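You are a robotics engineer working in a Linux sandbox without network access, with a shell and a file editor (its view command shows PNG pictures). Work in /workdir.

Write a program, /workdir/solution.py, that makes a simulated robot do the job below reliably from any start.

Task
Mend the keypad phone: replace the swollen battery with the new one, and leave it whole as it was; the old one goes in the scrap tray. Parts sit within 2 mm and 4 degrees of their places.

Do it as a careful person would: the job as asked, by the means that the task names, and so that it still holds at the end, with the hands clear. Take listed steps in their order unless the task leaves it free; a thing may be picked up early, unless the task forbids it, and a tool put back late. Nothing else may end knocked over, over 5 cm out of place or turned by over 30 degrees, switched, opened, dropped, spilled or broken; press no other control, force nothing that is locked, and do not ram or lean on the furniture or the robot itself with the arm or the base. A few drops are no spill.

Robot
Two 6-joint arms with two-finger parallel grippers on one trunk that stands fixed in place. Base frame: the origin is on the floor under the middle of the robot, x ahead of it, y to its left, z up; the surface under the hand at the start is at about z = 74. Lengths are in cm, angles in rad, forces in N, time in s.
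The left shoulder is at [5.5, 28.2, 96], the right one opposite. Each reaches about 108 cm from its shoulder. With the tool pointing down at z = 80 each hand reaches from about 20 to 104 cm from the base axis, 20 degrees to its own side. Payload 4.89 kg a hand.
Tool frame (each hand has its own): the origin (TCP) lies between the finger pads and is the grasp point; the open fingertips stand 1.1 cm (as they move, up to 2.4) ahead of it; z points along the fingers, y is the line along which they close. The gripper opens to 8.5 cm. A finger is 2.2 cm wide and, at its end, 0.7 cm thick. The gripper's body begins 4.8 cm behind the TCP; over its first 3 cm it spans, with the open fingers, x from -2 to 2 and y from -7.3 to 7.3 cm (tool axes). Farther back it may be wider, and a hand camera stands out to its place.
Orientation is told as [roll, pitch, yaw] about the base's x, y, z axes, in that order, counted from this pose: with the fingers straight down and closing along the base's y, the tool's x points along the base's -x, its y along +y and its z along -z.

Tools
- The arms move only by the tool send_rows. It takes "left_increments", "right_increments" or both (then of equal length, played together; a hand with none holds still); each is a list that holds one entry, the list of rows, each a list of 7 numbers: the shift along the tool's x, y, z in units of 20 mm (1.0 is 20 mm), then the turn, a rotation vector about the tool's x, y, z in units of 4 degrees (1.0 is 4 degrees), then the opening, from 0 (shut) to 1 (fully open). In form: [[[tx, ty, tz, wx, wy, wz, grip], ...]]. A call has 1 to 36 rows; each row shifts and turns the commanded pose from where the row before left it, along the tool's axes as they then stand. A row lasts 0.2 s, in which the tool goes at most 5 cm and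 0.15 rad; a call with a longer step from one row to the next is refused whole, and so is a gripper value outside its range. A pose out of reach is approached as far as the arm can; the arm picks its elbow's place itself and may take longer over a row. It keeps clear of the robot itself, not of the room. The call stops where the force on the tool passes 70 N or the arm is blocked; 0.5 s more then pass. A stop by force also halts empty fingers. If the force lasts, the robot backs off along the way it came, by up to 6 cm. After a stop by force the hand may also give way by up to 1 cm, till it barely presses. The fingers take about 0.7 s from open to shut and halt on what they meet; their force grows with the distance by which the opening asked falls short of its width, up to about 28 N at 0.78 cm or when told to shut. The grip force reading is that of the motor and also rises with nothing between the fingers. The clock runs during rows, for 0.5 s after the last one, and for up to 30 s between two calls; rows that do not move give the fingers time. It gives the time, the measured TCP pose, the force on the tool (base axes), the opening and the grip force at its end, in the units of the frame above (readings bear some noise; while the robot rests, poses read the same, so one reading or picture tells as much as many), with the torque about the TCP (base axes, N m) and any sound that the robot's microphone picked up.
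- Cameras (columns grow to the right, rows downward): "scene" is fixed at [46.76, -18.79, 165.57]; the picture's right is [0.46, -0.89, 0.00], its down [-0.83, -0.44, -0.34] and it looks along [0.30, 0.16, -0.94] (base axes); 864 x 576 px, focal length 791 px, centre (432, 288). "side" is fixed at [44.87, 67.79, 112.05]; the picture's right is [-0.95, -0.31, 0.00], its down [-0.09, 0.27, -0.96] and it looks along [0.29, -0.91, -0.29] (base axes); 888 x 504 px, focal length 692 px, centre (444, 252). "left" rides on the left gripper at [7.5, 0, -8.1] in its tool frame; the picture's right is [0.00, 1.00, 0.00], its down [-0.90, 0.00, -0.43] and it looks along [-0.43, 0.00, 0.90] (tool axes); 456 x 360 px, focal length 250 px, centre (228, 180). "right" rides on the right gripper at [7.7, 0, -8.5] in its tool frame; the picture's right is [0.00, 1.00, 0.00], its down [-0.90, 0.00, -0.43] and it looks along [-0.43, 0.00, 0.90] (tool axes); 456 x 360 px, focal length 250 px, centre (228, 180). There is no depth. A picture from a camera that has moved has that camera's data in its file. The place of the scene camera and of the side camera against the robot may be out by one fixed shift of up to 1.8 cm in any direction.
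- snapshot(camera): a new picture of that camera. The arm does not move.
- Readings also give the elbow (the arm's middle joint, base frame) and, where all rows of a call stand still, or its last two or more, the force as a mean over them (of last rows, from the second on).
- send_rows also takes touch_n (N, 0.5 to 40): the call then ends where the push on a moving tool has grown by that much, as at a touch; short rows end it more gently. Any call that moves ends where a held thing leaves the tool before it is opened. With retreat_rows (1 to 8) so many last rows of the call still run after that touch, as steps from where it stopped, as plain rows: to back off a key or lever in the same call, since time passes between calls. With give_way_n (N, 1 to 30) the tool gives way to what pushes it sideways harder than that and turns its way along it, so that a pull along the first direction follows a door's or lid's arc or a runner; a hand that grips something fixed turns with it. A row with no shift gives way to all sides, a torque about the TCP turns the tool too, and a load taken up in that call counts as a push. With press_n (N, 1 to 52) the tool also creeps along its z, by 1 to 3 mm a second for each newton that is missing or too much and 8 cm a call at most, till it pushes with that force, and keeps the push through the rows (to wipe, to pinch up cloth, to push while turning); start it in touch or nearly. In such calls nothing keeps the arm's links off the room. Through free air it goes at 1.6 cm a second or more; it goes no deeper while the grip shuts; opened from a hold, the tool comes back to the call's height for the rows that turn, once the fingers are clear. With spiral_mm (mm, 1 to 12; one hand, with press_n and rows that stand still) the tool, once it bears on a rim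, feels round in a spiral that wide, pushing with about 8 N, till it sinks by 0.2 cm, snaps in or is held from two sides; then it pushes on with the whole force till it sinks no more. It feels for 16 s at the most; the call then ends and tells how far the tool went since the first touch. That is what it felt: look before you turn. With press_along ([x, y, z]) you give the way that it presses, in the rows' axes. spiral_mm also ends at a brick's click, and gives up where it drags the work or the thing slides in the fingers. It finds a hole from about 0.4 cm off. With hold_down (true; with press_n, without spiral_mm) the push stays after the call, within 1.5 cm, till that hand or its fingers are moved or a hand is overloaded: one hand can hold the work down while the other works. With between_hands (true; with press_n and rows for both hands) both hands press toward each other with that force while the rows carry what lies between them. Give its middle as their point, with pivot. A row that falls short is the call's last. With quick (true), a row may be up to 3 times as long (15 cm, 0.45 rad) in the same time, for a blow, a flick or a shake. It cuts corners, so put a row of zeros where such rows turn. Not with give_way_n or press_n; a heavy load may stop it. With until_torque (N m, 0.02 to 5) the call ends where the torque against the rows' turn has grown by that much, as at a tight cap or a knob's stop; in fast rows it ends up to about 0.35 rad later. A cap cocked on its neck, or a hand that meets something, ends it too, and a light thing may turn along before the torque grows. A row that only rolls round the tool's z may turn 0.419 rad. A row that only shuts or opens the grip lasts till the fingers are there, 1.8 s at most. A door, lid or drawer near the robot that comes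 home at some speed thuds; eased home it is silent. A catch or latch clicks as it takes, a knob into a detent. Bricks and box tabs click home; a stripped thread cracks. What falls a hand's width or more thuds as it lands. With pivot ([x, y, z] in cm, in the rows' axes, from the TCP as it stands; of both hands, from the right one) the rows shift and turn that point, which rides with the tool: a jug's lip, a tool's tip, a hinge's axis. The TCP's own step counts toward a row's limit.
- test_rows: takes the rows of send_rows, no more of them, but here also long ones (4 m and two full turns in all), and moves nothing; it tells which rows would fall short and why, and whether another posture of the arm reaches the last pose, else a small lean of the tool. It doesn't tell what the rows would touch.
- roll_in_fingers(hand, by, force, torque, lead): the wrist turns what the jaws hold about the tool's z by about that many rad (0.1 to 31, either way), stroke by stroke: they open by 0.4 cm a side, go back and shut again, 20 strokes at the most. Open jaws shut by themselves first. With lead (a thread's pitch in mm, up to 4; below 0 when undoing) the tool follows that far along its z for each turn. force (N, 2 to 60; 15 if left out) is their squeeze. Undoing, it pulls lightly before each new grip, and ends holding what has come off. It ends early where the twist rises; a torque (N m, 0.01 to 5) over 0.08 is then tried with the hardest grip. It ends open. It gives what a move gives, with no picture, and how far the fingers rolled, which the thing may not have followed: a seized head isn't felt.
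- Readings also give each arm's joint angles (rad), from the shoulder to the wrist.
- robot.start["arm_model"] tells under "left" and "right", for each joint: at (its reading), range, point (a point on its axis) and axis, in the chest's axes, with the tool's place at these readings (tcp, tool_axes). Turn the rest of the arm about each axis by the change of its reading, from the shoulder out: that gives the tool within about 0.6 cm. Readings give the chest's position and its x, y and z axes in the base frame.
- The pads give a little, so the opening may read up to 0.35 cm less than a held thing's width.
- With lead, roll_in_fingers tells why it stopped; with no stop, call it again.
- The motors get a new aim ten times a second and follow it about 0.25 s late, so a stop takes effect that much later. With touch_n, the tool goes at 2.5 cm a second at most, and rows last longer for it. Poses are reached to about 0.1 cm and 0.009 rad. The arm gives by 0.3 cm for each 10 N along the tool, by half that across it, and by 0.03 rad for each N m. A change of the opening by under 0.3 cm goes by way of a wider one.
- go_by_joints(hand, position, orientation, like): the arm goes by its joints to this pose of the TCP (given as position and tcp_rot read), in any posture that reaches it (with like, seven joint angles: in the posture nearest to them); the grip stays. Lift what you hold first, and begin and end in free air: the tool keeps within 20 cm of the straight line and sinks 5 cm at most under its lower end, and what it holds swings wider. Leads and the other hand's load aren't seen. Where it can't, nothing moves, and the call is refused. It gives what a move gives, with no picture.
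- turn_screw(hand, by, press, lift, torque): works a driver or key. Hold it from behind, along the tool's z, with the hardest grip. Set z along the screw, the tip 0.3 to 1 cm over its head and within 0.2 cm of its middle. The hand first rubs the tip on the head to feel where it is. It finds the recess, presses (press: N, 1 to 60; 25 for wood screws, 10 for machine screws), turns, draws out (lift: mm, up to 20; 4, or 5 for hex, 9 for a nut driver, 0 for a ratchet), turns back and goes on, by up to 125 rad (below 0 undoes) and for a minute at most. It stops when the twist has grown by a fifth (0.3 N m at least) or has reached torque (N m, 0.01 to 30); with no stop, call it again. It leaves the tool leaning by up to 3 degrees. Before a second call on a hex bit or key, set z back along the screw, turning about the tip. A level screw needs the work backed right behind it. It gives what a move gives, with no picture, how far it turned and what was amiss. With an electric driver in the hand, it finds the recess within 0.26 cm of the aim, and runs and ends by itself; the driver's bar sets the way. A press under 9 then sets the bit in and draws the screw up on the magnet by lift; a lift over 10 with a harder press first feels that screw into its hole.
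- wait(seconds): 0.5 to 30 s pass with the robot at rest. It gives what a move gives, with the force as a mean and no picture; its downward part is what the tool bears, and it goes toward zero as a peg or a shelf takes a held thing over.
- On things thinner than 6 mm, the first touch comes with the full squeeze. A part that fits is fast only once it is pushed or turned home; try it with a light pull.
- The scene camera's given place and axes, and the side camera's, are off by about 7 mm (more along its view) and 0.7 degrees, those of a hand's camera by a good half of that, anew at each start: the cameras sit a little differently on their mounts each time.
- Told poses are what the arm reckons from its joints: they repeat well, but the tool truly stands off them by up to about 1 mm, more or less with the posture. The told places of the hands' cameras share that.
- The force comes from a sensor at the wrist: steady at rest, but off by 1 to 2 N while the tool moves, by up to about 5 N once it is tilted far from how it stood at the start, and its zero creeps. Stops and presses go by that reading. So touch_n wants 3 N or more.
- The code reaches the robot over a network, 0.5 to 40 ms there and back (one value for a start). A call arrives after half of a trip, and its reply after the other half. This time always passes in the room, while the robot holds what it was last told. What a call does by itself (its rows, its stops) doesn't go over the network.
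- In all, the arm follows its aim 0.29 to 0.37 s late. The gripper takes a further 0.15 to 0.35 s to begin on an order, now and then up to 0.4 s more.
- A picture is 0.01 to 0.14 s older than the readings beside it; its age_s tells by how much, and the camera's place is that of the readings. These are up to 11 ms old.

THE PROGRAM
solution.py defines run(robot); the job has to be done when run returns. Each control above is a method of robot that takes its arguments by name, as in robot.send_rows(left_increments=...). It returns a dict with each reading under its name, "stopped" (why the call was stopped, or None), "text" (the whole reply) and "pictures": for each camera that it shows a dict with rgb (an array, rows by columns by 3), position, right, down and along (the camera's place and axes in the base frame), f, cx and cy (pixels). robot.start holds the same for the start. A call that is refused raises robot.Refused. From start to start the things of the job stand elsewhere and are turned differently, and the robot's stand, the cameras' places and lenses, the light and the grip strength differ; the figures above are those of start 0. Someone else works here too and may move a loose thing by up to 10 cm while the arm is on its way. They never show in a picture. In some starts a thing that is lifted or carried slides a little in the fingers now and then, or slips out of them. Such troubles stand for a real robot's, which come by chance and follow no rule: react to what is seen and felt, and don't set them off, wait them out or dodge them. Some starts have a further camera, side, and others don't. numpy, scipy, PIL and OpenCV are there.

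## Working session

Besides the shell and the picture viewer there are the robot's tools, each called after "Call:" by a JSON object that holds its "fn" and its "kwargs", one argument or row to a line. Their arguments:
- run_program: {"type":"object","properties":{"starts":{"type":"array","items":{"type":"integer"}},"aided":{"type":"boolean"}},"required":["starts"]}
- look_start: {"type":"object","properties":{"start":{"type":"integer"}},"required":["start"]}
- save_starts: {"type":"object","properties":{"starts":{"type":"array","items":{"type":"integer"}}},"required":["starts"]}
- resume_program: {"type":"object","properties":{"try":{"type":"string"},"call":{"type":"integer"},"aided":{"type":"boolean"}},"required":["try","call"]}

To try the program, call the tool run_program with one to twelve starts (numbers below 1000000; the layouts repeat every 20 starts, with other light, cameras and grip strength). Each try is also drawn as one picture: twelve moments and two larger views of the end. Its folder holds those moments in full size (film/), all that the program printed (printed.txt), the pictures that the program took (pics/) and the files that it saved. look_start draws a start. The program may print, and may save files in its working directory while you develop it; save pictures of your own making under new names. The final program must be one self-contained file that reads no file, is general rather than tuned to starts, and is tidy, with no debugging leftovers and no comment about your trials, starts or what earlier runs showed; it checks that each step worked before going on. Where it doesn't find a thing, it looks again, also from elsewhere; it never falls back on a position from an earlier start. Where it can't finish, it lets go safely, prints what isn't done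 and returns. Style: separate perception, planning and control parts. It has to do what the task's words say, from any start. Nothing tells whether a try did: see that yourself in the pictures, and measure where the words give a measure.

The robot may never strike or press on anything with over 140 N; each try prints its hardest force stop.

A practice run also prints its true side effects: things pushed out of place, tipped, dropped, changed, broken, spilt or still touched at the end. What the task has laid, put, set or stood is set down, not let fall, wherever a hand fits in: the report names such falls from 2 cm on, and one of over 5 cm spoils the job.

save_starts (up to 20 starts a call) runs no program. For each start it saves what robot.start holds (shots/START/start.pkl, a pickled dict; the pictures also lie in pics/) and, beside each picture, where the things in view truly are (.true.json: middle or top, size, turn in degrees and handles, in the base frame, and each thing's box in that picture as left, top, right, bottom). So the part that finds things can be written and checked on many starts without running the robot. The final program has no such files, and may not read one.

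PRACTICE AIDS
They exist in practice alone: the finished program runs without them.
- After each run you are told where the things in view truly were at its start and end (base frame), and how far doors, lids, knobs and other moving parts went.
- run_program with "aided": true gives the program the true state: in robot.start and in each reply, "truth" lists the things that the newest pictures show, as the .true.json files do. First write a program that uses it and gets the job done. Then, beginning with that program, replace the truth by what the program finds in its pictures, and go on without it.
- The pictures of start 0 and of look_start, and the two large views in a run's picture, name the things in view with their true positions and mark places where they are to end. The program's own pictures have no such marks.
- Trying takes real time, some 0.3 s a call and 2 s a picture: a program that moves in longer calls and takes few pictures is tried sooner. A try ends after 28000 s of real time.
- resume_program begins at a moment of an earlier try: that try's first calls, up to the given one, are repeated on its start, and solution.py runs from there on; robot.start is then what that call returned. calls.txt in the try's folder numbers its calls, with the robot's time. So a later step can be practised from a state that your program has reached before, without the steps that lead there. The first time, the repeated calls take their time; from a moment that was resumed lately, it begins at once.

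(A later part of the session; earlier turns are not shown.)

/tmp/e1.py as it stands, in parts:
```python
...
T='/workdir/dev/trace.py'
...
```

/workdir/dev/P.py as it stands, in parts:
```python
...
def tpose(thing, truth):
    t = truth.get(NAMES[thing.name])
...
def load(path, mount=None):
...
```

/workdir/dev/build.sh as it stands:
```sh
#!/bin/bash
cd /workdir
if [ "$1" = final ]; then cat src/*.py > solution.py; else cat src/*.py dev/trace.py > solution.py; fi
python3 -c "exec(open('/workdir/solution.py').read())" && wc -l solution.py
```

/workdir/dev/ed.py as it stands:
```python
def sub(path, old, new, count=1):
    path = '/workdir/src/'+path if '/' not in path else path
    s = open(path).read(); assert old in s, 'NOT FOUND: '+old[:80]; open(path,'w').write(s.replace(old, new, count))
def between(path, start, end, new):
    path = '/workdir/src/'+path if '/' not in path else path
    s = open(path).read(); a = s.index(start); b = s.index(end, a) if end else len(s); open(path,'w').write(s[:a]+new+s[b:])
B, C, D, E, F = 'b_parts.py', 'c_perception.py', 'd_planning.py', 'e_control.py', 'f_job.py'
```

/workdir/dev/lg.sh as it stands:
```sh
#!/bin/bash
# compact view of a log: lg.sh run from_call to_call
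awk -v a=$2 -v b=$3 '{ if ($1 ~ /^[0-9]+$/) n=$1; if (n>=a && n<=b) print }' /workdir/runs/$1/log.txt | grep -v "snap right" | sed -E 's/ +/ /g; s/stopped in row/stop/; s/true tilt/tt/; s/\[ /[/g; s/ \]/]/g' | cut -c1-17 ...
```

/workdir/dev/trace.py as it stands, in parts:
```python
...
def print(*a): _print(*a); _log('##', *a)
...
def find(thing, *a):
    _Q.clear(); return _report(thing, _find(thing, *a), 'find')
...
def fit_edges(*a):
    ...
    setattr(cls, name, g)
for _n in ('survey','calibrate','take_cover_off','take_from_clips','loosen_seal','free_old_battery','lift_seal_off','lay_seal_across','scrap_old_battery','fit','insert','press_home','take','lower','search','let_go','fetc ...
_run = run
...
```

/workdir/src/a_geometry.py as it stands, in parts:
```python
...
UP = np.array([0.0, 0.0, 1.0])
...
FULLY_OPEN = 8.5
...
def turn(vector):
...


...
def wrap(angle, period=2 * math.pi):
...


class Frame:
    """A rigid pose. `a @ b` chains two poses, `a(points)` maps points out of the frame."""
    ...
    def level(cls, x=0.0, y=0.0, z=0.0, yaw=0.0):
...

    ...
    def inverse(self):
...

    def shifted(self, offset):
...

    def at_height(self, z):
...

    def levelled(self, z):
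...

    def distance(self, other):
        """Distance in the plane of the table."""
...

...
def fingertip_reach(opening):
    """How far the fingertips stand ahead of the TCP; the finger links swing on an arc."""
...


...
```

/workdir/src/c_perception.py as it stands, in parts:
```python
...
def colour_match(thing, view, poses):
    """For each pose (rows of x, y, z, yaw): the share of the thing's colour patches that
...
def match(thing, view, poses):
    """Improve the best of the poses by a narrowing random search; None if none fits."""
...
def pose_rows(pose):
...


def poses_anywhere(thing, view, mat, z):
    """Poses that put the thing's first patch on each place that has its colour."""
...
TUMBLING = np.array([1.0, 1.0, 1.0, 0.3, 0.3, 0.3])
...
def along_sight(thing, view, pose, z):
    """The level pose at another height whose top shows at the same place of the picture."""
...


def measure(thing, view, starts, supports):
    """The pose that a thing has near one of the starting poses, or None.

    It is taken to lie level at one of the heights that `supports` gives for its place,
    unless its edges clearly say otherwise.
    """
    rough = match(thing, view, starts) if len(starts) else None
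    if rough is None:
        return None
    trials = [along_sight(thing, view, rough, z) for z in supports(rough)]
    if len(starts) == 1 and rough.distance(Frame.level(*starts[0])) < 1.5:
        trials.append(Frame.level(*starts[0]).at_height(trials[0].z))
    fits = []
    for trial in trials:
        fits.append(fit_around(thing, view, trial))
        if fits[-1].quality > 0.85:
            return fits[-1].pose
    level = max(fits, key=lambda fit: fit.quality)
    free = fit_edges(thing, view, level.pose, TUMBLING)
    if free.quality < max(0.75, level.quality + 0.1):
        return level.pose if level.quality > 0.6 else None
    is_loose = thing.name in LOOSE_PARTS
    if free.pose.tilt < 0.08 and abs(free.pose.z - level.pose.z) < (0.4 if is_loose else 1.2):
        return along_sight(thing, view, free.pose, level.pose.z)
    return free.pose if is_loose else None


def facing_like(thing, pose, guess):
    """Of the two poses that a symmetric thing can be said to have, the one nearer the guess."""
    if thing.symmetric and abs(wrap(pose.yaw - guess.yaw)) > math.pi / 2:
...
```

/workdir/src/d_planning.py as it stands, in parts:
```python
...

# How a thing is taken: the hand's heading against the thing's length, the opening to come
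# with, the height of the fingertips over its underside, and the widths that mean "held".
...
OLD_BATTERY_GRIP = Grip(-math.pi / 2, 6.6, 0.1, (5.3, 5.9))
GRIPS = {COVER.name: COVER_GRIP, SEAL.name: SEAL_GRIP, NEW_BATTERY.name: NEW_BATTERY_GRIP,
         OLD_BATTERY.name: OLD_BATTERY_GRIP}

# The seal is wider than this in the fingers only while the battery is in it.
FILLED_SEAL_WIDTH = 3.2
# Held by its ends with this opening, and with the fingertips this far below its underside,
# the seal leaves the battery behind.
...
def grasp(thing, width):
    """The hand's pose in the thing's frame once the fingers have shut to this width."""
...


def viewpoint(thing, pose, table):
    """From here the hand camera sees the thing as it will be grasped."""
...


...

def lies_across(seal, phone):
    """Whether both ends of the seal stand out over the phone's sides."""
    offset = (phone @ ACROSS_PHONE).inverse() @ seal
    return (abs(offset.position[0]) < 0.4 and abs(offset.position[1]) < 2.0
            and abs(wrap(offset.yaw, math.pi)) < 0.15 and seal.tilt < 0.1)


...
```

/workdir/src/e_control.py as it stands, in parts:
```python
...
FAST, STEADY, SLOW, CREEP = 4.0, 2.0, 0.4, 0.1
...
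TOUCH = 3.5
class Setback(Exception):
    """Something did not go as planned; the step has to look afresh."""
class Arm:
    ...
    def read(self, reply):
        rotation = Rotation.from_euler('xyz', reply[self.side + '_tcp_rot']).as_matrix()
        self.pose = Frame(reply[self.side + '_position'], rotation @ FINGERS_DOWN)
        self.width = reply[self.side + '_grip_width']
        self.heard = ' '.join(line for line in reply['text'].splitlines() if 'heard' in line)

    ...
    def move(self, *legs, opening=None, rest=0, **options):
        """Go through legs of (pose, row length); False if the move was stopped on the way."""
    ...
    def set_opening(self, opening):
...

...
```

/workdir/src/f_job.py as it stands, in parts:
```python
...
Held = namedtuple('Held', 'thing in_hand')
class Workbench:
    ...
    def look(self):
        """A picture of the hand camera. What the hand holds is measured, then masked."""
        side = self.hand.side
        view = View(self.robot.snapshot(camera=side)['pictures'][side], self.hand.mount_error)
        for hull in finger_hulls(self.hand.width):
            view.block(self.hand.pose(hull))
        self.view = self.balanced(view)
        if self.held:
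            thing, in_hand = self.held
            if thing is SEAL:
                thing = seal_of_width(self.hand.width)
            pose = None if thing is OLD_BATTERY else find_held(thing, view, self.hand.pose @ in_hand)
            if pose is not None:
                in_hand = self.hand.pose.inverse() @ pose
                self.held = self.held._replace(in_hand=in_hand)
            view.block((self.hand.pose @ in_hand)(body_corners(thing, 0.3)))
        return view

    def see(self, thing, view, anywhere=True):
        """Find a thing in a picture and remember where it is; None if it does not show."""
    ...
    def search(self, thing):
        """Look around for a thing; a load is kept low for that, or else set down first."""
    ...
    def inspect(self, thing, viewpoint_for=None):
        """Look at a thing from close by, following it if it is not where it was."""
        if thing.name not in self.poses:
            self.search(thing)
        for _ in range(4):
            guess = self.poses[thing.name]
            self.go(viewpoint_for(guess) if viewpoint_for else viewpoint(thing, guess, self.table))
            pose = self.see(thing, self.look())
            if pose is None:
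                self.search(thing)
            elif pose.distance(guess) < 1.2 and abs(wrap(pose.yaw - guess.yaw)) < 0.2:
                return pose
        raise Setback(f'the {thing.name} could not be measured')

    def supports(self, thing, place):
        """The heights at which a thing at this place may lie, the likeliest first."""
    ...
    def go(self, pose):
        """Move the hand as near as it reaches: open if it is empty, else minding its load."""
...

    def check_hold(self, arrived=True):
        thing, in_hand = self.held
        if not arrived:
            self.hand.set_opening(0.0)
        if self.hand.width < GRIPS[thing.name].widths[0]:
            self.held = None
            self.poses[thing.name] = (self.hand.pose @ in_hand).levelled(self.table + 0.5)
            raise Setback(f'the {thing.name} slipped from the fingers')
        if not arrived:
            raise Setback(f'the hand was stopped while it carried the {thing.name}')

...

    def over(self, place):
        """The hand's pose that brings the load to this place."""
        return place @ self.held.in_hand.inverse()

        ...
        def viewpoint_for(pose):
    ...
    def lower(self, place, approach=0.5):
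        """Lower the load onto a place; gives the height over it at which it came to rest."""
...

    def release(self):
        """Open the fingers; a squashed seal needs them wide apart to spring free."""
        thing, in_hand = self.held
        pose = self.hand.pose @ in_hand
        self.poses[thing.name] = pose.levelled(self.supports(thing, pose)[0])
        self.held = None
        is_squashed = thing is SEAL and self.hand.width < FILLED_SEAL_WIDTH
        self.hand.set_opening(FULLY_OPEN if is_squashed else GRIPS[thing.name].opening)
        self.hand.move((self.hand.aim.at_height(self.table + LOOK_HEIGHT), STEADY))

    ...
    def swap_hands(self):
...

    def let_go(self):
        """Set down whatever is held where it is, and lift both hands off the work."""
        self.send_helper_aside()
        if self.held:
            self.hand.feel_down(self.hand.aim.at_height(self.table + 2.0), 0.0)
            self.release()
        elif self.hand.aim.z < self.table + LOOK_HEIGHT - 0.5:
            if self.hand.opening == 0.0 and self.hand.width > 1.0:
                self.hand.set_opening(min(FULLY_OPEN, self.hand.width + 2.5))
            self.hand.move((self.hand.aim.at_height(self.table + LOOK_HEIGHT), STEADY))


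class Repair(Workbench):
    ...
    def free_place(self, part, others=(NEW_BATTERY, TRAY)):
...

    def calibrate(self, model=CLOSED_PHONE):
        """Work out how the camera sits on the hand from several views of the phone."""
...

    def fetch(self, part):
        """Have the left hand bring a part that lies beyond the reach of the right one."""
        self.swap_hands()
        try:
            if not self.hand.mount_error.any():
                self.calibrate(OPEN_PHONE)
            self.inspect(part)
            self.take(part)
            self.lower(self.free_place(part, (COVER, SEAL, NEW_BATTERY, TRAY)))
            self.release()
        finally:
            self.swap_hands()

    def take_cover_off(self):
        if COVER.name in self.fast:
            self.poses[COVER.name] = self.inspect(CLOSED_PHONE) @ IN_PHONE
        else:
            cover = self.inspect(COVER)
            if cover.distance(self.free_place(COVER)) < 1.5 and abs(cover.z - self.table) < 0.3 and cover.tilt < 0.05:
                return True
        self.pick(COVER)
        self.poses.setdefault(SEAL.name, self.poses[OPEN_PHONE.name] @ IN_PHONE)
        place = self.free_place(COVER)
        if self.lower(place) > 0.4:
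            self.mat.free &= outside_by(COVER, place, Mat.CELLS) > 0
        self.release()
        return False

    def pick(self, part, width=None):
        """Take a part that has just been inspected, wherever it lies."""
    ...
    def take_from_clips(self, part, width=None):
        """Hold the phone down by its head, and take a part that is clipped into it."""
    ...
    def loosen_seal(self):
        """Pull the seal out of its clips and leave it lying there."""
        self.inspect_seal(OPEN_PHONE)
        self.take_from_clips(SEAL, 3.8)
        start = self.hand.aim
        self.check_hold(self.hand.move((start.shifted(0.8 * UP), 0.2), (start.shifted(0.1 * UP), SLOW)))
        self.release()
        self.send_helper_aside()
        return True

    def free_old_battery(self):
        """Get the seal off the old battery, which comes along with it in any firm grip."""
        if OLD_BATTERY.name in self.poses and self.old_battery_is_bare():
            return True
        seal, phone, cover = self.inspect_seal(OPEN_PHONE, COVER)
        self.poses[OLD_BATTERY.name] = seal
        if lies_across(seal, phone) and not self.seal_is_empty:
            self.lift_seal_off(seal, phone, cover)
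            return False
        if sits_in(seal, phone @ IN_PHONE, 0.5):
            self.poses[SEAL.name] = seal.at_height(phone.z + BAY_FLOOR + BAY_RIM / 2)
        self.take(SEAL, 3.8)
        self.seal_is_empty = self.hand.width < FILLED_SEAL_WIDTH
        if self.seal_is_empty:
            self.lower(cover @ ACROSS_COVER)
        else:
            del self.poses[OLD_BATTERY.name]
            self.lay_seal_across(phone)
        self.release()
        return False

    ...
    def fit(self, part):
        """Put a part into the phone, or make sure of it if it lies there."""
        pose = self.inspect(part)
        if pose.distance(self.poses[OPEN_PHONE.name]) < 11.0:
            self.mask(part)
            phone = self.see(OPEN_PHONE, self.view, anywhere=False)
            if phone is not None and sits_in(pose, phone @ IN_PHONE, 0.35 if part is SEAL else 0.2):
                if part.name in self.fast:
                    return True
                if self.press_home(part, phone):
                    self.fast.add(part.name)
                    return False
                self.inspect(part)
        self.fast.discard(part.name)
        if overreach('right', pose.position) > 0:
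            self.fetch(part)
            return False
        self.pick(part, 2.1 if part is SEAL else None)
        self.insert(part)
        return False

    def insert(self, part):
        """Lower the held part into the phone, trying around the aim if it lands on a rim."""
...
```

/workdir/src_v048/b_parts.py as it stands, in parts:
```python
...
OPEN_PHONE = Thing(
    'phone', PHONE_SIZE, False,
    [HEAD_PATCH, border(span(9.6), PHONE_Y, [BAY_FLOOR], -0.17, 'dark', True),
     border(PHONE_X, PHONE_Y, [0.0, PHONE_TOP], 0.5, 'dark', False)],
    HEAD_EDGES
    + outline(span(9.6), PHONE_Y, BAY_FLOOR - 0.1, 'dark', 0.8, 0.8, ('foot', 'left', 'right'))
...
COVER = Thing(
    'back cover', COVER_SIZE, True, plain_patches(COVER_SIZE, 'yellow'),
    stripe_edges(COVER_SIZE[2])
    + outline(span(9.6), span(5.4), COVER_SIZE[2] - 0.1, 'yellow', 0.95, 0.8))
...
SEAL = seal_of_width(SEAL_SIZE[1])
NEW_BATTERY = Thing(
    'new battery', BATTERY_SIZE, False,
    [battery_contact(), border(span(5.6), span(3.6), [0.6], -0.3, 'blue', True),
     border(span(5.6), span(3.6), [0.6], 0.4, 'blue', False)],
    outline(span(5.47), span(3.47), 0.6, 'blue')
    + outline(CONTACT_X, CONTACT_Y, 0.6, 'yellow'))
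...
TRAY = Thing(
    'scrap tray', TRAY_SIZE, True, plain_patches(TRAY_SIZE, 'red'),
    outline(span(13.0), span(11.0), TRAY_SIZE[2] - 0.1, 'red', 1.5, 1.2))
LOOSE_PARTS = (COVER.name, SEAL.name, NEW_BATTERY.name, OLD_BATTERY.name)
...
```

```bash
cd /workdir && dev/lg.sh 052_start2 96 119 | grep "find" | cut -c1-220; python3 - <<'EOF'
exec(open('/workdir/dev/P.py').read())
ims=[]
for n in (97,101,114,119):
    v,d=load(f'runs/052_start2/s{n:03d}.pkl'); ims.append(np.uint8(v.rgb)[...,::-1])
cv2.imwrite('/tmp/o.png', np.vstack([np.hstack(ims[:2]), np.hstack(ims[2:])]))
EOF
```

```text
 find new battery: None (true [74.5, 16.7, 75.1] -115.0 t15) q=[0.0, 0.0, 0.0, 0.0, 0.0, 0.0, 0.0, 0.0, 0.0, 0.0, 0.0]
 find new battery: [74.55 16.81 74.95] yaw -115.6 tilt 11.6 ERR [-0.12 0. 0.95] -0.6 tt 15 q=[0.7, 0.7, 0.7, 0.7, 0.7, 0.88]
 find new battery: None (true [74.5, 16.7, 75.1] -115.0 t15) q=[0.44, 0.44, 0.44, 0.44, 0.41, 0.52, 0.52, 0.52, 0.52, 0.52, 0.66, 0.44, 0.44, 0.44, 0.44, 0.41, 0.55]
 find new battery: [74.53 16.84 74.95] yaw -115.3 tilt 14.1 ERR [-0.14 -0.03 0.95] -0.3 tt 15 q=[0.55, 0.65, 0.66, 0.66, 0.61, 0.66, 0.66, 0.66, 0.66, 0.66, 0.88]
 find new battery: [74.54 16.78 74.9] yaw -114.9 tilt 15.2 ERR [-0.09 0. 0.9] +0.1 tt 15 q=[0.43, 0.44, 0.44, 0.44, 0.44, 0.51, 0.5, 0.51, 0.51, 0.51, 0.65, 0.44, 0.43, 0.44, 
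 find new battery: [74.56 16.71 74.9] yaw -115.2 tilt 14.8 ERR [-0.03 0.05 0.9] -0.2 tt 15 q=[0.41, 0.41, 0.41, 0.41, 0.41, 0.46, 0.46, 0.46, 0.46, 0.46, 0.6, 0.41, 0.41, 0.41
 find new battery: [73.65 17.14 74.8] yaw -114.6 tilt 16.1 ERR [-0.15 -0.01 0.8] +0.4 tt 15 q=[0.44, 0.39, 0.44, 0.44, 0.44, 0.27, 0.27, 0.27, 0.27, 0.27, 0.91]
 find new battery: [72.69 17.67 74.53] yaw -112.8 tilt 0.7 ERR [-0.1 0.05 0.03] +0.2 tt 0 q=[0.44, 0.44, 0.44, 0.44, 0.44, 0.0, 0.0, 0.23, 0.0, 0.26, 0.91]
```

View /tmp/o.png

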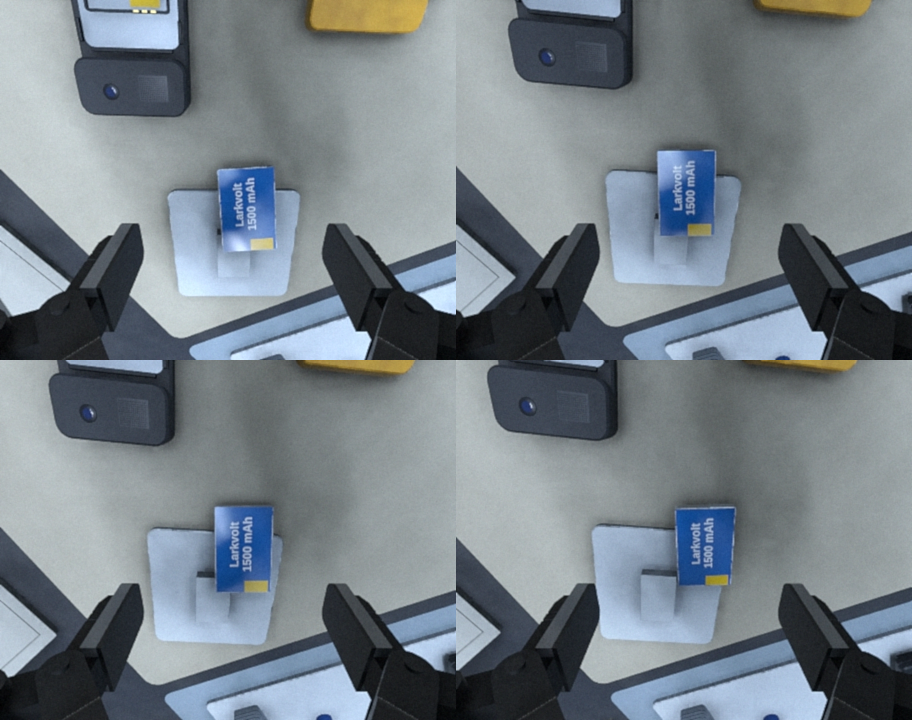

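```bash
cd /workdir && cat > /tmp/e3.py <<'EOF'
exec(open('/workdir/dev/ed.py').read())
between(D, "# How a thing is taken:", "GRIPS = {", '''# How a thing is taken: the hand's heading against the thing's length, the openings to come
# with and to shut to, the height of the fingertips over its underside, and the widths that
# mean "held". Fingers that shut fully on the soft seal can get caught in it.
Grip = namedtuple('Grip', 'heading opening shut_to tip_height widths')

COVER_GRIP = Grip(math.pi, 7.0, 0.0, 0.25, (5.1, 5.7))
SEAL_GRIP = Grip(math.pi, 5.5, 3.0, 0.12, (2.9, 4.5))
NEW_BATTERY_GRIP = Grip(math.pi, 5.0, 0.0, 0.25, (3.3, 3.9))
OLD_BATTERY_GRIP = Grip(-math.pi / 2, 6.6, 0.0, 0.1, (5.3, 5.9))
''')
between(D, "# The seal is wider than this", "# Held by its ends", '''# How wide the seal is in the fingers, without and with the battery in it.
EMPTY_SEAL_WIDTH, FILLED_SEAL_WIDTH = 3.1, 3.8
''')
sub(E, "        self.heard = ", "        self.is_squeezing = reply[self.side + '_grip_force'] > 0.8\n        self.heard = ")
between(F, "    def check_hold(self", "    def over(self", '''    def grips(self, thing):
        narrowest, widest = GRIPS[thing.name].widths
        return self.hand.is_squeezing and narrowest < self.hand.width < widest

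    def check_hold(self, arrived=True):
        thing, in_hand = self.held
        if not arrived:
            self.hand.set_opening(GRIPS[thing.name].shut_to)
        if not self.grips(thing):
            self.held = None
            self.poses[thing.name] = (self.hand.pose @ in_hand).levelled(self.table + 0.5)
            raise Setback(f'the {thing.name} slipped from the fingers')
        if not arrived:
            raise Setback(f'the hand was stopped while it carried the {thing.name}')

    def take(self, thing, width=None):
        """Shut the fingers on a thing that has just been inspected.

        The height of a thing that lies askew is less sure, so the fingers then go deeper.
        """
        pose, grip = self.poses[thing.name], GRIPS[thing.name]
        width = width or np.mean(grip.widths)
        target = min((pose @ Frame.level(yaw=yaw) @ grasp(thing, width) for yaw in (0.0, math.pi)),
                     key=lambda hand: abs(wrap(hand.yaw - self.hand.aim.yaw)))
        deepest = target @ Frame.level(z=0.6 * lies_askew(pose))
        above = target @ Frame.level(z=target.z - self.hand.aim.z)
        if not self.hand.move((above, SLOW), (deepest, SLOW), opening=grip.opening, touch_n=TOUCH):
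            if self.hand.pose.z > target.z + 0.3:
                raise Setback(f'a finger met something beside the {thing.name}')
            growth = fingertip_reach(width) - fingertip_reach(grip.opening)
            self.hand.move((self.hand.aim.shifted((growth + 0.05) * UP), SLOW))
        self.hand.set_opening(grip.shut_to)
        if not self.grips(thing):
            raise Setback(f'the fingers did not shut on the {thing.name}')
        offset = (self.hand.pose.inverse() @ pose).position * [1, 0, 1]
        self.held = Held(thing, Frame(offset, target.axes.T @ pose.axes))
        self.new_battery_taken |= thing is NEW_BATTERY

    def holds_empty_seal(self):
        return self.held.thing is SEAL and self.hand.width < (EMPTY_SEAL_WIDTH + FILLED_SEAL_WIDTH) / 2

''')
between(F, "        thing, in_hand = self.held\n        pose = self.hand.pose @ in_hand\n", "        self.hand.move((self.hand.aim.at_height(self.table + LOOK", '''        thing, in_hand = self.held
        pose = self.hand.pose @ in_hand
        self.poses[thing.name] = pose.levelled(self.supports(thing, pose)[0])
        self.hand.set_opening(FULLY_OPEN if self.holds_empty_seal() else GRIPS[thing.name].opening)
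        self.held = None
''')
sub(F, "if self.hand.opening == 0.0 and self.hand.width > 1.0:", "if self.hand.is_squeezing and self.hand.width > 1.0:")
sub(F, "self.take_from_clips(SEAL, 3.8)", "self.take_from_clips(SEAL, FILLED_SEAL_WIDTH)")
sub(F, "self.take(SEAL, 3.8)", "self.take(SEAL, FILLED_SEAL_WIDTH)")
sub(F, "self.seal_is_empty = self.hand.width < FILLED_SEAL_WIDTH", "self.seal_is_empty = self.holds_empty_seal()")
between(F, "    def fetch(self, part):", "    def take_cover_off(self):", '''    def lay_out(self, part):
        """Lay a part that has just been inspected flat on a free place near the phone."""
        self.take(part, EMPTY_SEAL_WIDTH if part is SEAL else None)
        self.lower(self.free_place(part, (COVER, SEAL, NEW_BATTERY, TRAY)))
        self.release()

    def fetch(self, part):
        """Have the left hand bring a part that lies beyond the reach of the right one."""
        self.swap_hands()
        try:
            if not self.hand.mount_error.any():
                self.calibrate(OPEN_PHONE)
            self.inspect(part)
            self.lay_out(part)
        finally:
            self.swap_hands()

''')
sub(F, '''            self.fetch(part)
            return False
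        self.pick(part, 2.1 if part is SEAL else None)
        self.insert(part)
''', '''            self.fetch(part)
        elif lies_askew(pose):
            self.lay_out(part)
        else:
            self.pick(part, EMPTY_SEAL_WIDTH if part is SEAL else None)
            self.insert(part)
''')
sub(D, "def lies_across(seal, phone):", '''def lies_askew(pose):
    """Whether a thing was measured in free space, not lying level on a known support."""
    return pose.tilt > 1e-6


def lies_across(seal, phone):''')
# free fits from several starts
sub(C, '''    free = fit_edges(thing, view, level.pose, TUMBLING)
''', '''    is_loose = thing.name in LOOSE_PARTS
    free = fit_edges(thing, view, level.pose, TUMBLING)
    if is_loose and free.quality < 0.85:
        leaning = [along_sight(thing, view, rough, level.pose.z + 0.7) @ Frame(np.zeros(3), turn(tilt))
                   for tilt in ([0, 0, 0], [0, 0.25, 0], [0, -0.25, 0], [0.25, 0, 0], [-0.25, 0, 0])]
        free = max([free] + [fit_edges(thing, view, start, TUMBLING) for start in leaning],
                   key=lambda fit: fit.quality)
''')
sub(C, '''        return level.pose if level.quality > 0.6 else None
    is_loose = thing.name in LOOSE_PARTS
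''', '''        return level.pose if level.quality > 0.6 else None
''')
sub('/workdir/dev/trace.py', "'let_go','fetch')", "'let_go','fetch','lay_out')")
EOF
python3 /tmp/e3.py && dev/build.sh && python3 - <<'EOF'
exec(open('/workdir/dev/P.py').read())
for run,ns in (('052_start2',(97,101,105,114,119)),('052_start15',(85,87,92,94,99))):
  for n in ns:
    v,d=load(f'runs/{run}/s{n:03d}.pkl'); t=time.time()
    p=find(NEW_BATTERY,v,d['P']['new battery'],lambda p:[74.0],d['M']); T=d['truth']['new battery']
    print(n, p and (p(np.array([0,0,.3]))-T['centre'], round(math.degrees(p.tilt),1), lies_askew(p)), T['tilt'], round(time.time()-t,2))
EOF
```

```text
1486 solution.py
97 None 15 0.23
101 (array([0.008, 0.019, 0.051]), 16.7, True) 15 0.31
105 (array([0.012, 0.009, 0.088]), 15.3, True) 15 0.3
114 (array([ 0.027,  0.062, -0.008]), 16.1, True) 15 0.2
119 (array([0.089, 0.07 , 0.029]), 0.7, True) 0 0.19
85 (array([-0.152, -0.068,  0.254]), 4.1, True) 5 0.19
87 (array([-0.117, -0.023,  0.204]), 4.5, True) 5 0.21
92 (array([-0.101, -0.036,  0.152]), 5.0, True) 5 0.11
94 (array([-0.107, -0.075,  0.233]), 4.5, True) 5 0.21
99 (array([0.014, 0.053, 0.   ]), 0.0, False) 0 0.08
```

```bash
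cd /workdir && sed -i 's/pose.tilt > 1e-6/pose.tilt > 0.001/' src/d_planning.py && dev/build.sh && python3 - <<'EOF'
exec(open('/workdir/dev/P.py').read())
v,d=load(f'runs/052_start2/s097.pkl')
g=d['P']['new battery']; print(g.position, math.degrees(g.yaw), d['truth']['new battery'])
for st in (pose_rows(g), poses_anywhere(NEW_BATTERY,v,d['M'],g.z)):
    r=match(NEW_BATTERY,v,st); print(r and (r.position, math.degrees(r.yaw), colour_match(NEW_BATTERY,v,pose_rows(r))))
T=tpose(NEW_BATTERY,d['truth']).at_height(74.8); print(colour_match(NEW_BATTERY,v,pose_rows(T)))
print(fit_edges(NEW_BATTERY,v,T@Frame(np.zeros(3),turn([0,.25,0])),TUMBLING).quality, fit_edges(NEW_BATTERY,v,T@Frame(np.zeros(3),turn([0,-.25,0])),TUMBLING).quality)
EOF
```

```text
1486 solution.py
[74.706 15.037 74.515] -118.80810748002807 {'name': 'new battery', 'centre': [74.5, 16.7, 75.1], 'size': [5.6, 3.6, 0.6], 'yaw': -115.0, 'tilt': 15, 'foot_top_z': [74.0, 76.2]}
None
(array([63.252,  7.628, 74.515]), -145.8456012273978, (array([0.431], dtype=float32), array([0.486], dtype=float32)))
(array([0.613], dtype=float32), array([1.], dtype=float32))
0.8658536585365854 0.5487804878048781
```

```bash
cd /workdir && cat > /tmp/e4.py <<'EOF'
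exec(open('/workdir/dev/ed.py').read())
between(F, "        for _ in range(4):\n            guess", "            elif pose.distance(guess) < 1.2", '''        steps_aside = [(0.0, 0.0), (0.0, 0.0), (2.5, 1.5), (-2.5, -1.5), (0.0, 0.0)]
        for _ in range(4):
            guess = self.poses[thing.name]
            hand = viewpoint_for(guess) if viewpoint_for else viewpoint(thing, guess, self.table)
            self.go(hand @ Frame.level(*steps_aside[0]))
            pose = self.see(thing, self.look())
            if pose is None:
                steps_aside.pop(0)
                self.search(thing)
''')
sub(F, '''        """Look at a thing from close by, following it if it is not where it was."""''', '''        """Look at a thing from close by, following it if it is not where it was.

        If it keeps failing to show, as under glare, the hand steps a little aside.
        """''')
EOF
python3 /tmp/e4.py && dev/build.sh
```

```text
1492 solution.py
```

Call:
{"fn": "run_program", "kwargs": {
  "starts": [3,4,5,7,8,10],
  "aided": true
}}

```text
start 3: the program ran to its end; ended at 199 s after 118 calls; force stops 0; side effects: none; picture: runs/055_start3/film.png
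truly, at the start (base frame, cm): keypad phone middle [68.8, -3.9, 75.0], turned -117.0 degrees; new battery middle [62.9, 10.6, 75.6], turned -71.0 degrees; yellow back cover middle [68.1, -5.1, 75.5], turned -117.0 degrees; scrap top [72.5, -22.0, 74.4], turned -90.0 degrees; nose piece middle [56.2, 25.0, 75.6], turned -90.0 degrees; collet middle [62.5, 25.0, 75.1], turned -90.0 degrees; ball bearing middle [56.2, 32.0, 75.5], turned -90.0 degrees; battery board middle [62.9, 10.6, 74.6], turned -71.0 degrees; chuck body middle [62.5, 32.0, 75.4], turned -90.0 degrees; grey parts board middle [66.0, 28.5, 75.4], turned -90.0 degrees; tool housing middle [75.5, 25.0, 79.0], turned -90.0 degrees; knurled chuck nut middle [69.0, 28.5, 75.3], turned -90.0 degrees; winding rod middle [75.6, 31.9, 79.2], turned -90.0 degrees; scrap tray middle [72.5, -22.0, 75.2], turned -90.0 degrees
truly, at the end (base frame, cm): keypad phone middle [68.7, -3.9, 75.0], turned -117.0 degrees; new battery middle [68.1, -5.1, 75.3], turned -117.0 degrees; yellow back cover middle [68.1, -5.1, 75.5], turned -117.0 degrees; swollen battery middle [72.5, -21.9, 74.7], turned 90.0 degrees; scrap top [72.5, -22.0, 74.4], turned -90.0 degrees; battery board middle [62.9, 10.6, 74.6], turned -71.0 degrees; scrap tray middle [72.5, -22.0, 75.2], turned -90.0 degrees; leaflet middle [94.7, -5.0, 87.3], turned -79.0 degrees; tool housing middle [75.5, 25.0, 79.0], turned -90.0 degrees; ball bearing middle [56.2, 32.0, 75.5], turned -90.0 degrees; grey parts board middle [66.0, 58.5, 74.6], turned -90.0 degrees; collet middle [62.5, 25.0, 75.1], turned -90.0 degrees; nose piece middle [56.2, 25.0, 75.6], turned -90.0 degrees; chuck body middle [62.5, 32.0, 75.4], turned -90.0 degrees; knurled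 chuck nut middle [69.0, 28.5, 75.3], turned -90.0 degrees; grey parts board middle [66.0, 28.5, 75.4], turned -90.0 degrees
The phone has its new battery and is closed; the old one is in the scrap tray.

start 4: the program ran to its end; ended at 245 s after 138 calls; force stops 0; side effects: none; picture: runs/055_start4/film.png
truly, at the start (base frame, cm): keypad phone middle [79.9, -10.8, 75.0], turned -79.0 degrees; new battery middle [74.3, 3.4, 75.6], turned -104.0 degrees; yellow back cover middle [80.2, -12.2, 75.5], turned -79.0 degrees; scrap top [77.5, -27.0, 74.4], turned -90.0 degrees; scrap tray middle [77.5, -27.0, 75.2], turned -90.0 degrees; nose piece middle [61.2, 20.0, 75.6], turned -90.0 degrees; ball bearing middle [61.2, 27.0, 75.5], turned -90.0 degrees; collet middle [67.5, 20.0, 75.1], turned -90.0 degrees; chuck body middle [67.5, 27.0, 75.4], turned -90.0 degrees; grey parts board middle [71.0, 23.5, 75.4], turned -90.0 degrees; knurled chuck nut middle [74.0, 23.5, 75.3], turned -90.0 degrees; tool housing middle [80.5, 20.0, 79.0], turned -90.0 degrees; winding rod middle [80.6, 26.9, 79.2], turned -90.0 degrees; battery board middle [74.3, 3.4, 74.6], turned -104.0 degrees; leaflet middle [102.6, -15.2, 87.3], turned -88.0 degrees
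truly, at the end (base frame, cm): keypad phone middle [79.9, -11.0, 75.0], turned -79.0 degrees; new battery middle [80.2, -12.3, 75.3], turned -79.0 degrees; yellow back cover middle [80.2, -12.3, 75.5], turned -79.0 degrees; swollen battery middle [77.5, -27.1, 74.7], turned 90.0 degrees; scrap top [77.5, -27.0, 74.4], turned -90.0 degrees; scrap tray middle [77.5, -27.0, 75.2], turned -90.0 degrees; leaflet middle [102.6, -15.2, 87.3], turned -88.0 degrees; battery board middle [74.3, 3.4, 74.6], turned -104.0 degrees; tool housing middle [80.5, 20.0, 79.0], turned -90.0 degrees; grey parts board middle [71.0, 53.5, 74.6], turned -90.0 degrees; collet middle [67.5, 20.0, 75.1], turned -90.0 degrees; ball bearing middle [61.2, 27.0, 75.5], turned -90.0 degrees; knurled chuck nut middle [74.0, 23.5, 75.3], turned -90.0 degrees; nose piece middle [61.2, 20.0, 75.6], turned -90.0 degrees; grey parts board middle [71.0, 23.5, 75.4], turned -90.0 degrees; winding rod middle [80.6, 26.9, 79.2], turned -90.0 degrees
Trying again: the fingers did not shut on the seal.
Trying again: the fingers did not shut on the seal.
The phone has its new battery and is closed; the old one is in the scrap tray.

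start 5: the program ran to its end; ended at 204 s after 118 calls; force stops 0; side effects: none; picture: runs/055_start5/film.png
truly, at the start (base frame, cm): keypad phone middle [72.4, -5.6, 75.0], turned -81.0 degrees; new battery middle [78.5, 9.7, 75.6], turned -97.0 degrees; yellow back cover middle [72.6, -7.0, 75.5], turned -81.0 degrees; scrap top [77.5, -22.0, 74.4], turned -90.0 degrees; nose piece middle [61.2, 25.0, 75.6], turned -90.0 degrees; ball bearing middle [61.2, 32.0, 75.5], turned -90.0 degrees; collet middle [67.5, 25.0, 75.1], turned -90.0 degrees; scrap tray middle [77.5, -22.0, 75.2], turned -90.0 degrees; chuck body middle [67.5, 32.0, 75.4], turned -90.0 degrees; grey parts board middle [71.0, 28.5, 75.4], turned -90.0 degrees; knurled chuck nut middle [74.0, 28.5, 75.3], turned -90.0 degrees; tool housing middle [80.5, 25.0, 79.0], turned -90.0 degrees; winding rod middle [80.6, 31.9, 79.2], turned -90.0 degrees; battery board middle [78.5, 9.7, 74.6], turned -97.0 degrees; cleaned phone frame middle [81.0, -67.3, 75.7], turned -90.0 degrees
truly, at the end (base frame, cm): keypad phone middle [72.2, -5.7, 75.0], turned -81.0 degrees; new battery middle [72.4, -7.0, 75.3], turned -82.0 degrees; yellow back cover middle [72.4, -7.0, 75.5], turned -82.0 degrees; scrap top [77.5, -22.0, 74.4], turned -90.0 degrees; scrap tray middle [77.5, -22.0, 75.2], turned -90.0 degrees; battery board middle [78.5, 9.7, 74.6], turned -97.0 degrees; leaflet middle [103.8, -9.1, 87.3], turned -90.0 degrees; tool housing middle [80.5, 25.0, 79.0], turned -90.0 degrees; ball bearing middle [61.2, 32.0, 75.5], turned -90.0 degrees; collet middle [67.5, 25.0, 75.1], turned -90.0 degrees; nose piece middle [61.2, 25.0, 75.6], turned -90.0 degrees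; grey parts board middle [71.0, 58.5, 74.6], turned -90.0 degrees; knurled chuck nut middle [74.0, 28.5, 75.3], turned -90.0 degrees; chuck body middle [67.5, 32.0, 75.4], turned -90.0 degrees; grey parts board middle [71.0, 28.5, 75.4], turned -90.0 degrees; winding rod middle [80.6, 31.9, 79.2], turned -90.0 degrees
The phone has its new battery and is closed; the old one is in the scrap tray.

start 7: the program ran to its end; ended at 263 s after 153 calls; force stops 0; side effects: none; picture: runs/055_start7/film.png
truly, at the start (base frame, cm): keypad phone middle [71.2, 5.6, 75.0], turned -113.0 degrees; new battery middle [73.0, 20.4, 75.6], turned -108.0 degrees; yellow back cover middle [70.7, 4.3, 75.5], turned -113.0 degrees; scrap top [77.5, -12.0, 74.4], turned -90.0 degrees; nose piece middle [61.2, 35.0, 75.6], turned -90.0 degrees; ball bearing middle [61.2, 42.0, 75.5], turned -90.0 degrees; collet middle [67.5, 35.0, 75.1], turned -90.0 degrees; chuck body middle [67.5, 42.0, 75.4], turned -90.0 degrees; grey parts board middle [71.0, 38.5, 75.4], turned -90.0 degrees; knurled chuck nut middle [74.0, 38.5, 75.3], turned -90.0 degrees; tool housing middle [80.5, 35.0, 79.0], turned -90.0 degrees; battery board middle [73.0, 20.4, 74.6], turned -108.0 degrees; winding rod middle [80.6, 41.9, 79.2], turned -90.0 degrees; scrap tray middle [77.5, -12.0, 75.2], turned -90.0 degrees
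truly, at the end (base frame, cm): keypad phone middle [71.3, 5.5, 75.0], turned -113.0 degrees; new battery middle [70.8, 4.2, 75.3], turned -113.0 degrees; yellow back cover middle [70.8, 4.2, 75.5], turned -112.0 degrees; swollen battery middle [77.6, -12.1, 74.7], turned 90.0 degrees; scrap top [77.5, -12.0, 74.4], turned -90.0 degrees; battery board middle [73.0, 20.4, 74.6], turned -108.0 degrees; scrap tray middle [77.5, -12.0, 75.2], turned -90.0 degrees; leaflet middle [100.3, 7.6, 87.3], turned -80.0 degrees; ball bearing middle [61.2, 42.0, 75.5], turned -90.0 degrees; nose piece middle [61.2, 35.0, 75.6], turned -90.0 degrees; tool housing middle [80.5, 35.0, 79.0], turned -90.0 degrees; collet middle [67.5, 35.0, 75.1], turned -90.0 degrees; chuck body middle [67.5, 42.0, 75.4], turned -90.0 degrees; knurled chuck nut middle [74.0, 38.5, 75.3], turned -90.0 degrees; grey parts board middle [71.0, 38.5, 75.4], turned -90.0 degrees; grey parts board middle [71.0, 68.5, 74.6], turned -90.0 degrees
Trying again: the fingers did not shut on the new battery.
The phone has its new battery and is closed; the old one is in the scrap tray.

start 8: the program ran to its end; ended at 261 s after 147 calls; force stops 1, the hardest at 70 N; side effects: none; picture: runs/055_start8/film.png
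truly, at the start (base frame, cm): keypad phone middle [70.9, 12.1, 75.0], turned -62.0 degrees; new battery middle [65.3, 27.0, 75.6], turned -71.0 degrees; yellow back cover middle [71.6, 10.9, 75.5], turned -62.0 degrees; scrap top [72.5, -7.0, 74.4], turned -90.0 degrees; tool housing middle [75.5, 40.0, 79.0], turned -90.0 degrees; winding rod middle [75.6, 46.9, 79.2], turned -90.0 degrees; knurled chuck nut middle [69.0, 43.5, 75.3], turned -90.0 degrees; chuck body middle [62.5, 47.0, 75.4], turned -90.0 degrees; grey parts board middle [66.0, 43.5, 75.4], turned -90.0 degrees; nose piece middle [56.2, 40.0, 75.6], turned -90.0 degrees; ball bearing middle [56.2, 47.0, 75.5], turned -90.0 degrees; battery board middle [65.3, 27.0, 74.6], turned -71.0 degrees; scrap tray middle [72.5, -7.0, 75.2], turned -90.0 degrees; leaflet middle [93.4, 58.5, 87.3], turned -90.0 degrees; gearbox middle [75.5, 70.0, 76.6], turned -90.0 degrees; grey parts board middle [66.0, 73.5, 74.6], turned -90.0 degrees
truly, at the end (base frame, cm): keypad phone middle [71.1, 12.1, 75.0], turned -61.0 degrees; new battery middle [71.8, 10.8, 75.3], turned -61.0 degrees; yellow back cover middle [71.8, 10.9, 75.5], turned -61.0 degrees; swollen battery middle [73.0, -7.0, 74.7], turned -90.0 degrees; scrap top [72.5, -7.0, 74.4], turned -90.0 degrees; battery board middle [65.3, 27.0, 74.6], turned -71.0 degrees; scrap tray middle [72.5, -7.0, 75.2], turned -90.0 degrees; leaflet middle [95.7, 0.3, 87.3], turned -104.0 degrees; ball bearing middle [56.2, 47.0, 75.5], turned -90.0 degrees; nose piece middle [56.2, 40.0, 75.6], turned -90.0 degrees; chuck body middle [62.5, 47.0, 75.4], turned -90.0 degrees; tool housing middle [75.5, 40.0, 79.0], turned -90.0 degrees; collet middle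 [62.5, 40.0, 75.1], turned -90.0 degrees; grey parts board middle [66.0, 43.5, 75.4], turned -90.0 degrees; knurled chuck nut middle [69.0, 43.5, 75.3], turned -90.0 degrees; winding rod middle [75.6, 46.9, 79.2], turned -90.0 degrees
Trying again: the old battery slipped from the fingers.
The phone has its new battery and is closed; the old one is in the scrap tray.

start 10: the program ran to its end; ended at 211 s after 122 calls; force stops 0; side effects: none; picture: runs/055_start10/film.png
truly, at the start (base frame, cm): keypad phone middle [62.4, -9.4, 75.0], turned -110.0 degrees; new battery middle [56.5, 7.7, 75.6], turned -101.0 degrees; yellow back cover middle [61.9, -10.7, 75.5], turned -110.0 degrees; scrap top [62.5, -27.0, 74.4], turned -90.0 degrees; tool housing middle [65.5, 20.0, 79.0], turned -90.0 degrees; winding rod middle [65.6, 26.9, 79.2], turned -90.0 degrees; knurled chuck nut middle [59.0, 23.5, 75.3], turned -90.0 degrees; collet middle [52.5, 20.0, 75.1], turned -90.0 degrees; grey parts board middle [56.0, 23.5, 75.4], turned -90.0 degrees; chuck body middle [52.5, 27.0, 75.4], turned -90.0 degrees; scrap tray middle [62.5, -27.0, 75.2], turned -90.0 degrees; nose piece middle [46.2, 20.0, 75.6], turned -90.0 degrees; battery board middle [56.5, 7.7, 74.6], turned -101.0 degrees; ball bearing middle [46.2, 27.0, 75.5], turned -90.0 degrees; leaflet middle [84.7, -16.5, 87.3], turned -101.0 degrees; leaflet middle [83.4, 38.5, 87.3], turned -90.0 degrees
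truly, at the end (base frame, cm): keypad phone middle [62.4, -9.3, 75.0], turned -111.0 degrees; new battery middle [61.9, -10.6, 75.3], turned -112.0 degrees; yellow back cover middle [61.9, -10.6, 75.5], turned -111.0 degrees; swollen battery middle [62.4, -26.9, 74.7], turned 90.0 degrees; scrap top [62.5, -27.0, 74.4], turned -90.0 degrees; scrap tray middle [62.5, -27.0, 75.2], turned -90.0 degrees; leaflet middle [84.7, -16.5, 87.3], turned -101.0 degrees; battery board middle [56.5, 7.7, 74.6], turned -101.0 degrees; grey parts board middle [56.0, 53.5, 74.6], turned -90.0 degrees; gearbox middle [65.5, 50.0, 76.6], turned -90.0 degrees; tool housing middle [65.5, 20.0, 79.0], turned -90.0 degrees; ball bearing middle [46.2, 27.0, 75.5], turned -90.0 degrees; collet middle [52.5, 20.0, 75.1], turned -90.0 degrees; chuck body middle [52.5, 27.0, 75.4], turned -90.0 degrees; nose piece middle [46.2, 20.0, 75.6], turned -90.0 degrees; knurled chuck nut middle [59.0, 23.5, 75.3], turned -90.0 degrees
The phone has its new battery and is closed; the old one is in the scrap tray.
```

```bash
cd /workdir; cat > dev/sm.py <<'EOF'
import sys, re, glob
# one line per run: steps, touch heights, sounds, stops, setbacks
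for pat in sys.argv[1:]:
  for d in sorted(glob.glob(f'/workdir/runs/{pat}*'), key=lambda s:int(s.split('start')[-1])):
    out=[]; n=0
    short={'take_cover_off':'COV','loosen_seal':'LOO','free_old_battery':'FREE','lay_seal_across':'across','lift_seal_off':'liftoff','scrap_old_battery':'SCRAP','fit new battery':'NB','fit seal':'SE','fit back cover':'BC','press_home':'press','fetch':'fetch','lay_out':'layout','search':'search'}
    for l in open(d+'/log.txt'):
        m=re.match(r'\s+(\d+) ',l)
        if m: n=int(m.group(1))
        for k,v in short.items():
            if l.startswith(k): out.append(v)
        if '-> lower' in l: out.append('%.2f'%float(l.split()[2]))
        if 'heard' in l: out.append('<'+l.split('heard')[1].strip(': \n').replace('a ','')[:14]+'>')
        if 'left the tool' in l: out.append(f'!left@{n}')
        if 'stopped in' in l and 'TOUCH' not in l and 'left the tool' not in l: out.append(f'!STOP@{n}')
        if l.startswith('##') and 'has its new' not in l: out.append(f'[@{n} '+l[3:].strip().replace('Trying again: ','')+']')
    print(d.split('/')[-1], ' '.join(out))
EOF
python3 dev/sm.py 055
```

```text
055_start3 COV <pop> -0.05 COV LOO <pop> FREE across FREE liftoff FREE SCRAP 0.04 SCRAP NB 0.03 NB SE 0.61 SE press <snap | stopped> SE BC <snap | stopped> 0.01 BC
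055_start4 COV <pop> 0.02 COV LOO <pop> FREE [@52 the fingers did not shut on the seal.] FREE across FREE liftoff FREE SCRAP 0.00 SCRAP NB 0.15 NB SE [@106 the fingers did not shut on the seal.] SE 0.94 SE press <snap | stopped> SE BC <snap | stopped> 0.05 BC
055_start5 COV <pop> -0.01 COV LOO <pop> FREE across FREE liftoff FREE SCRAP 0.03 SCRAP NB 0.00 NB SE 0.59 SE press <snap | stopped> SE BC <snap | stopped> 0.02 BC
055_start7 COV <pop> 0.20 COV LOO <pop> FREE across FREE liftoff FREE SCRAP 0.01 SCRAP NB fetch layout !left@96 [@97 the fingers did not shut on the new battery.] NB fetch layout 0.04 NB 0.04 NB SE 0.64 SE press <snap | stopped> SE BC <snap | stopped> 0.03 BC
055_start8 COV !STOP@21 <pop | stops so> 0.00 COV LOO <pop | stops so> FREE across FREE liftoff FREE SCRAP !left@69 [@70 the old battery slipped from the fingers.] SCRAP 0.62 SCRAP NB fetch layout 0.02 NB 0.17 NB SE 0.59 SE press <snap | stops s> SE BC <snap | stops s> 0.01 BC
055_start10 COV <pop> 0.04 COV LOO <pop> FREE across FREE liftoff FREE SCRAP 0.02 SCRAP NB -0.01 NB SE 0.61 SE press <snap | stopped> SE BC 0.18 <snap | stopped> 0.08 BC
```

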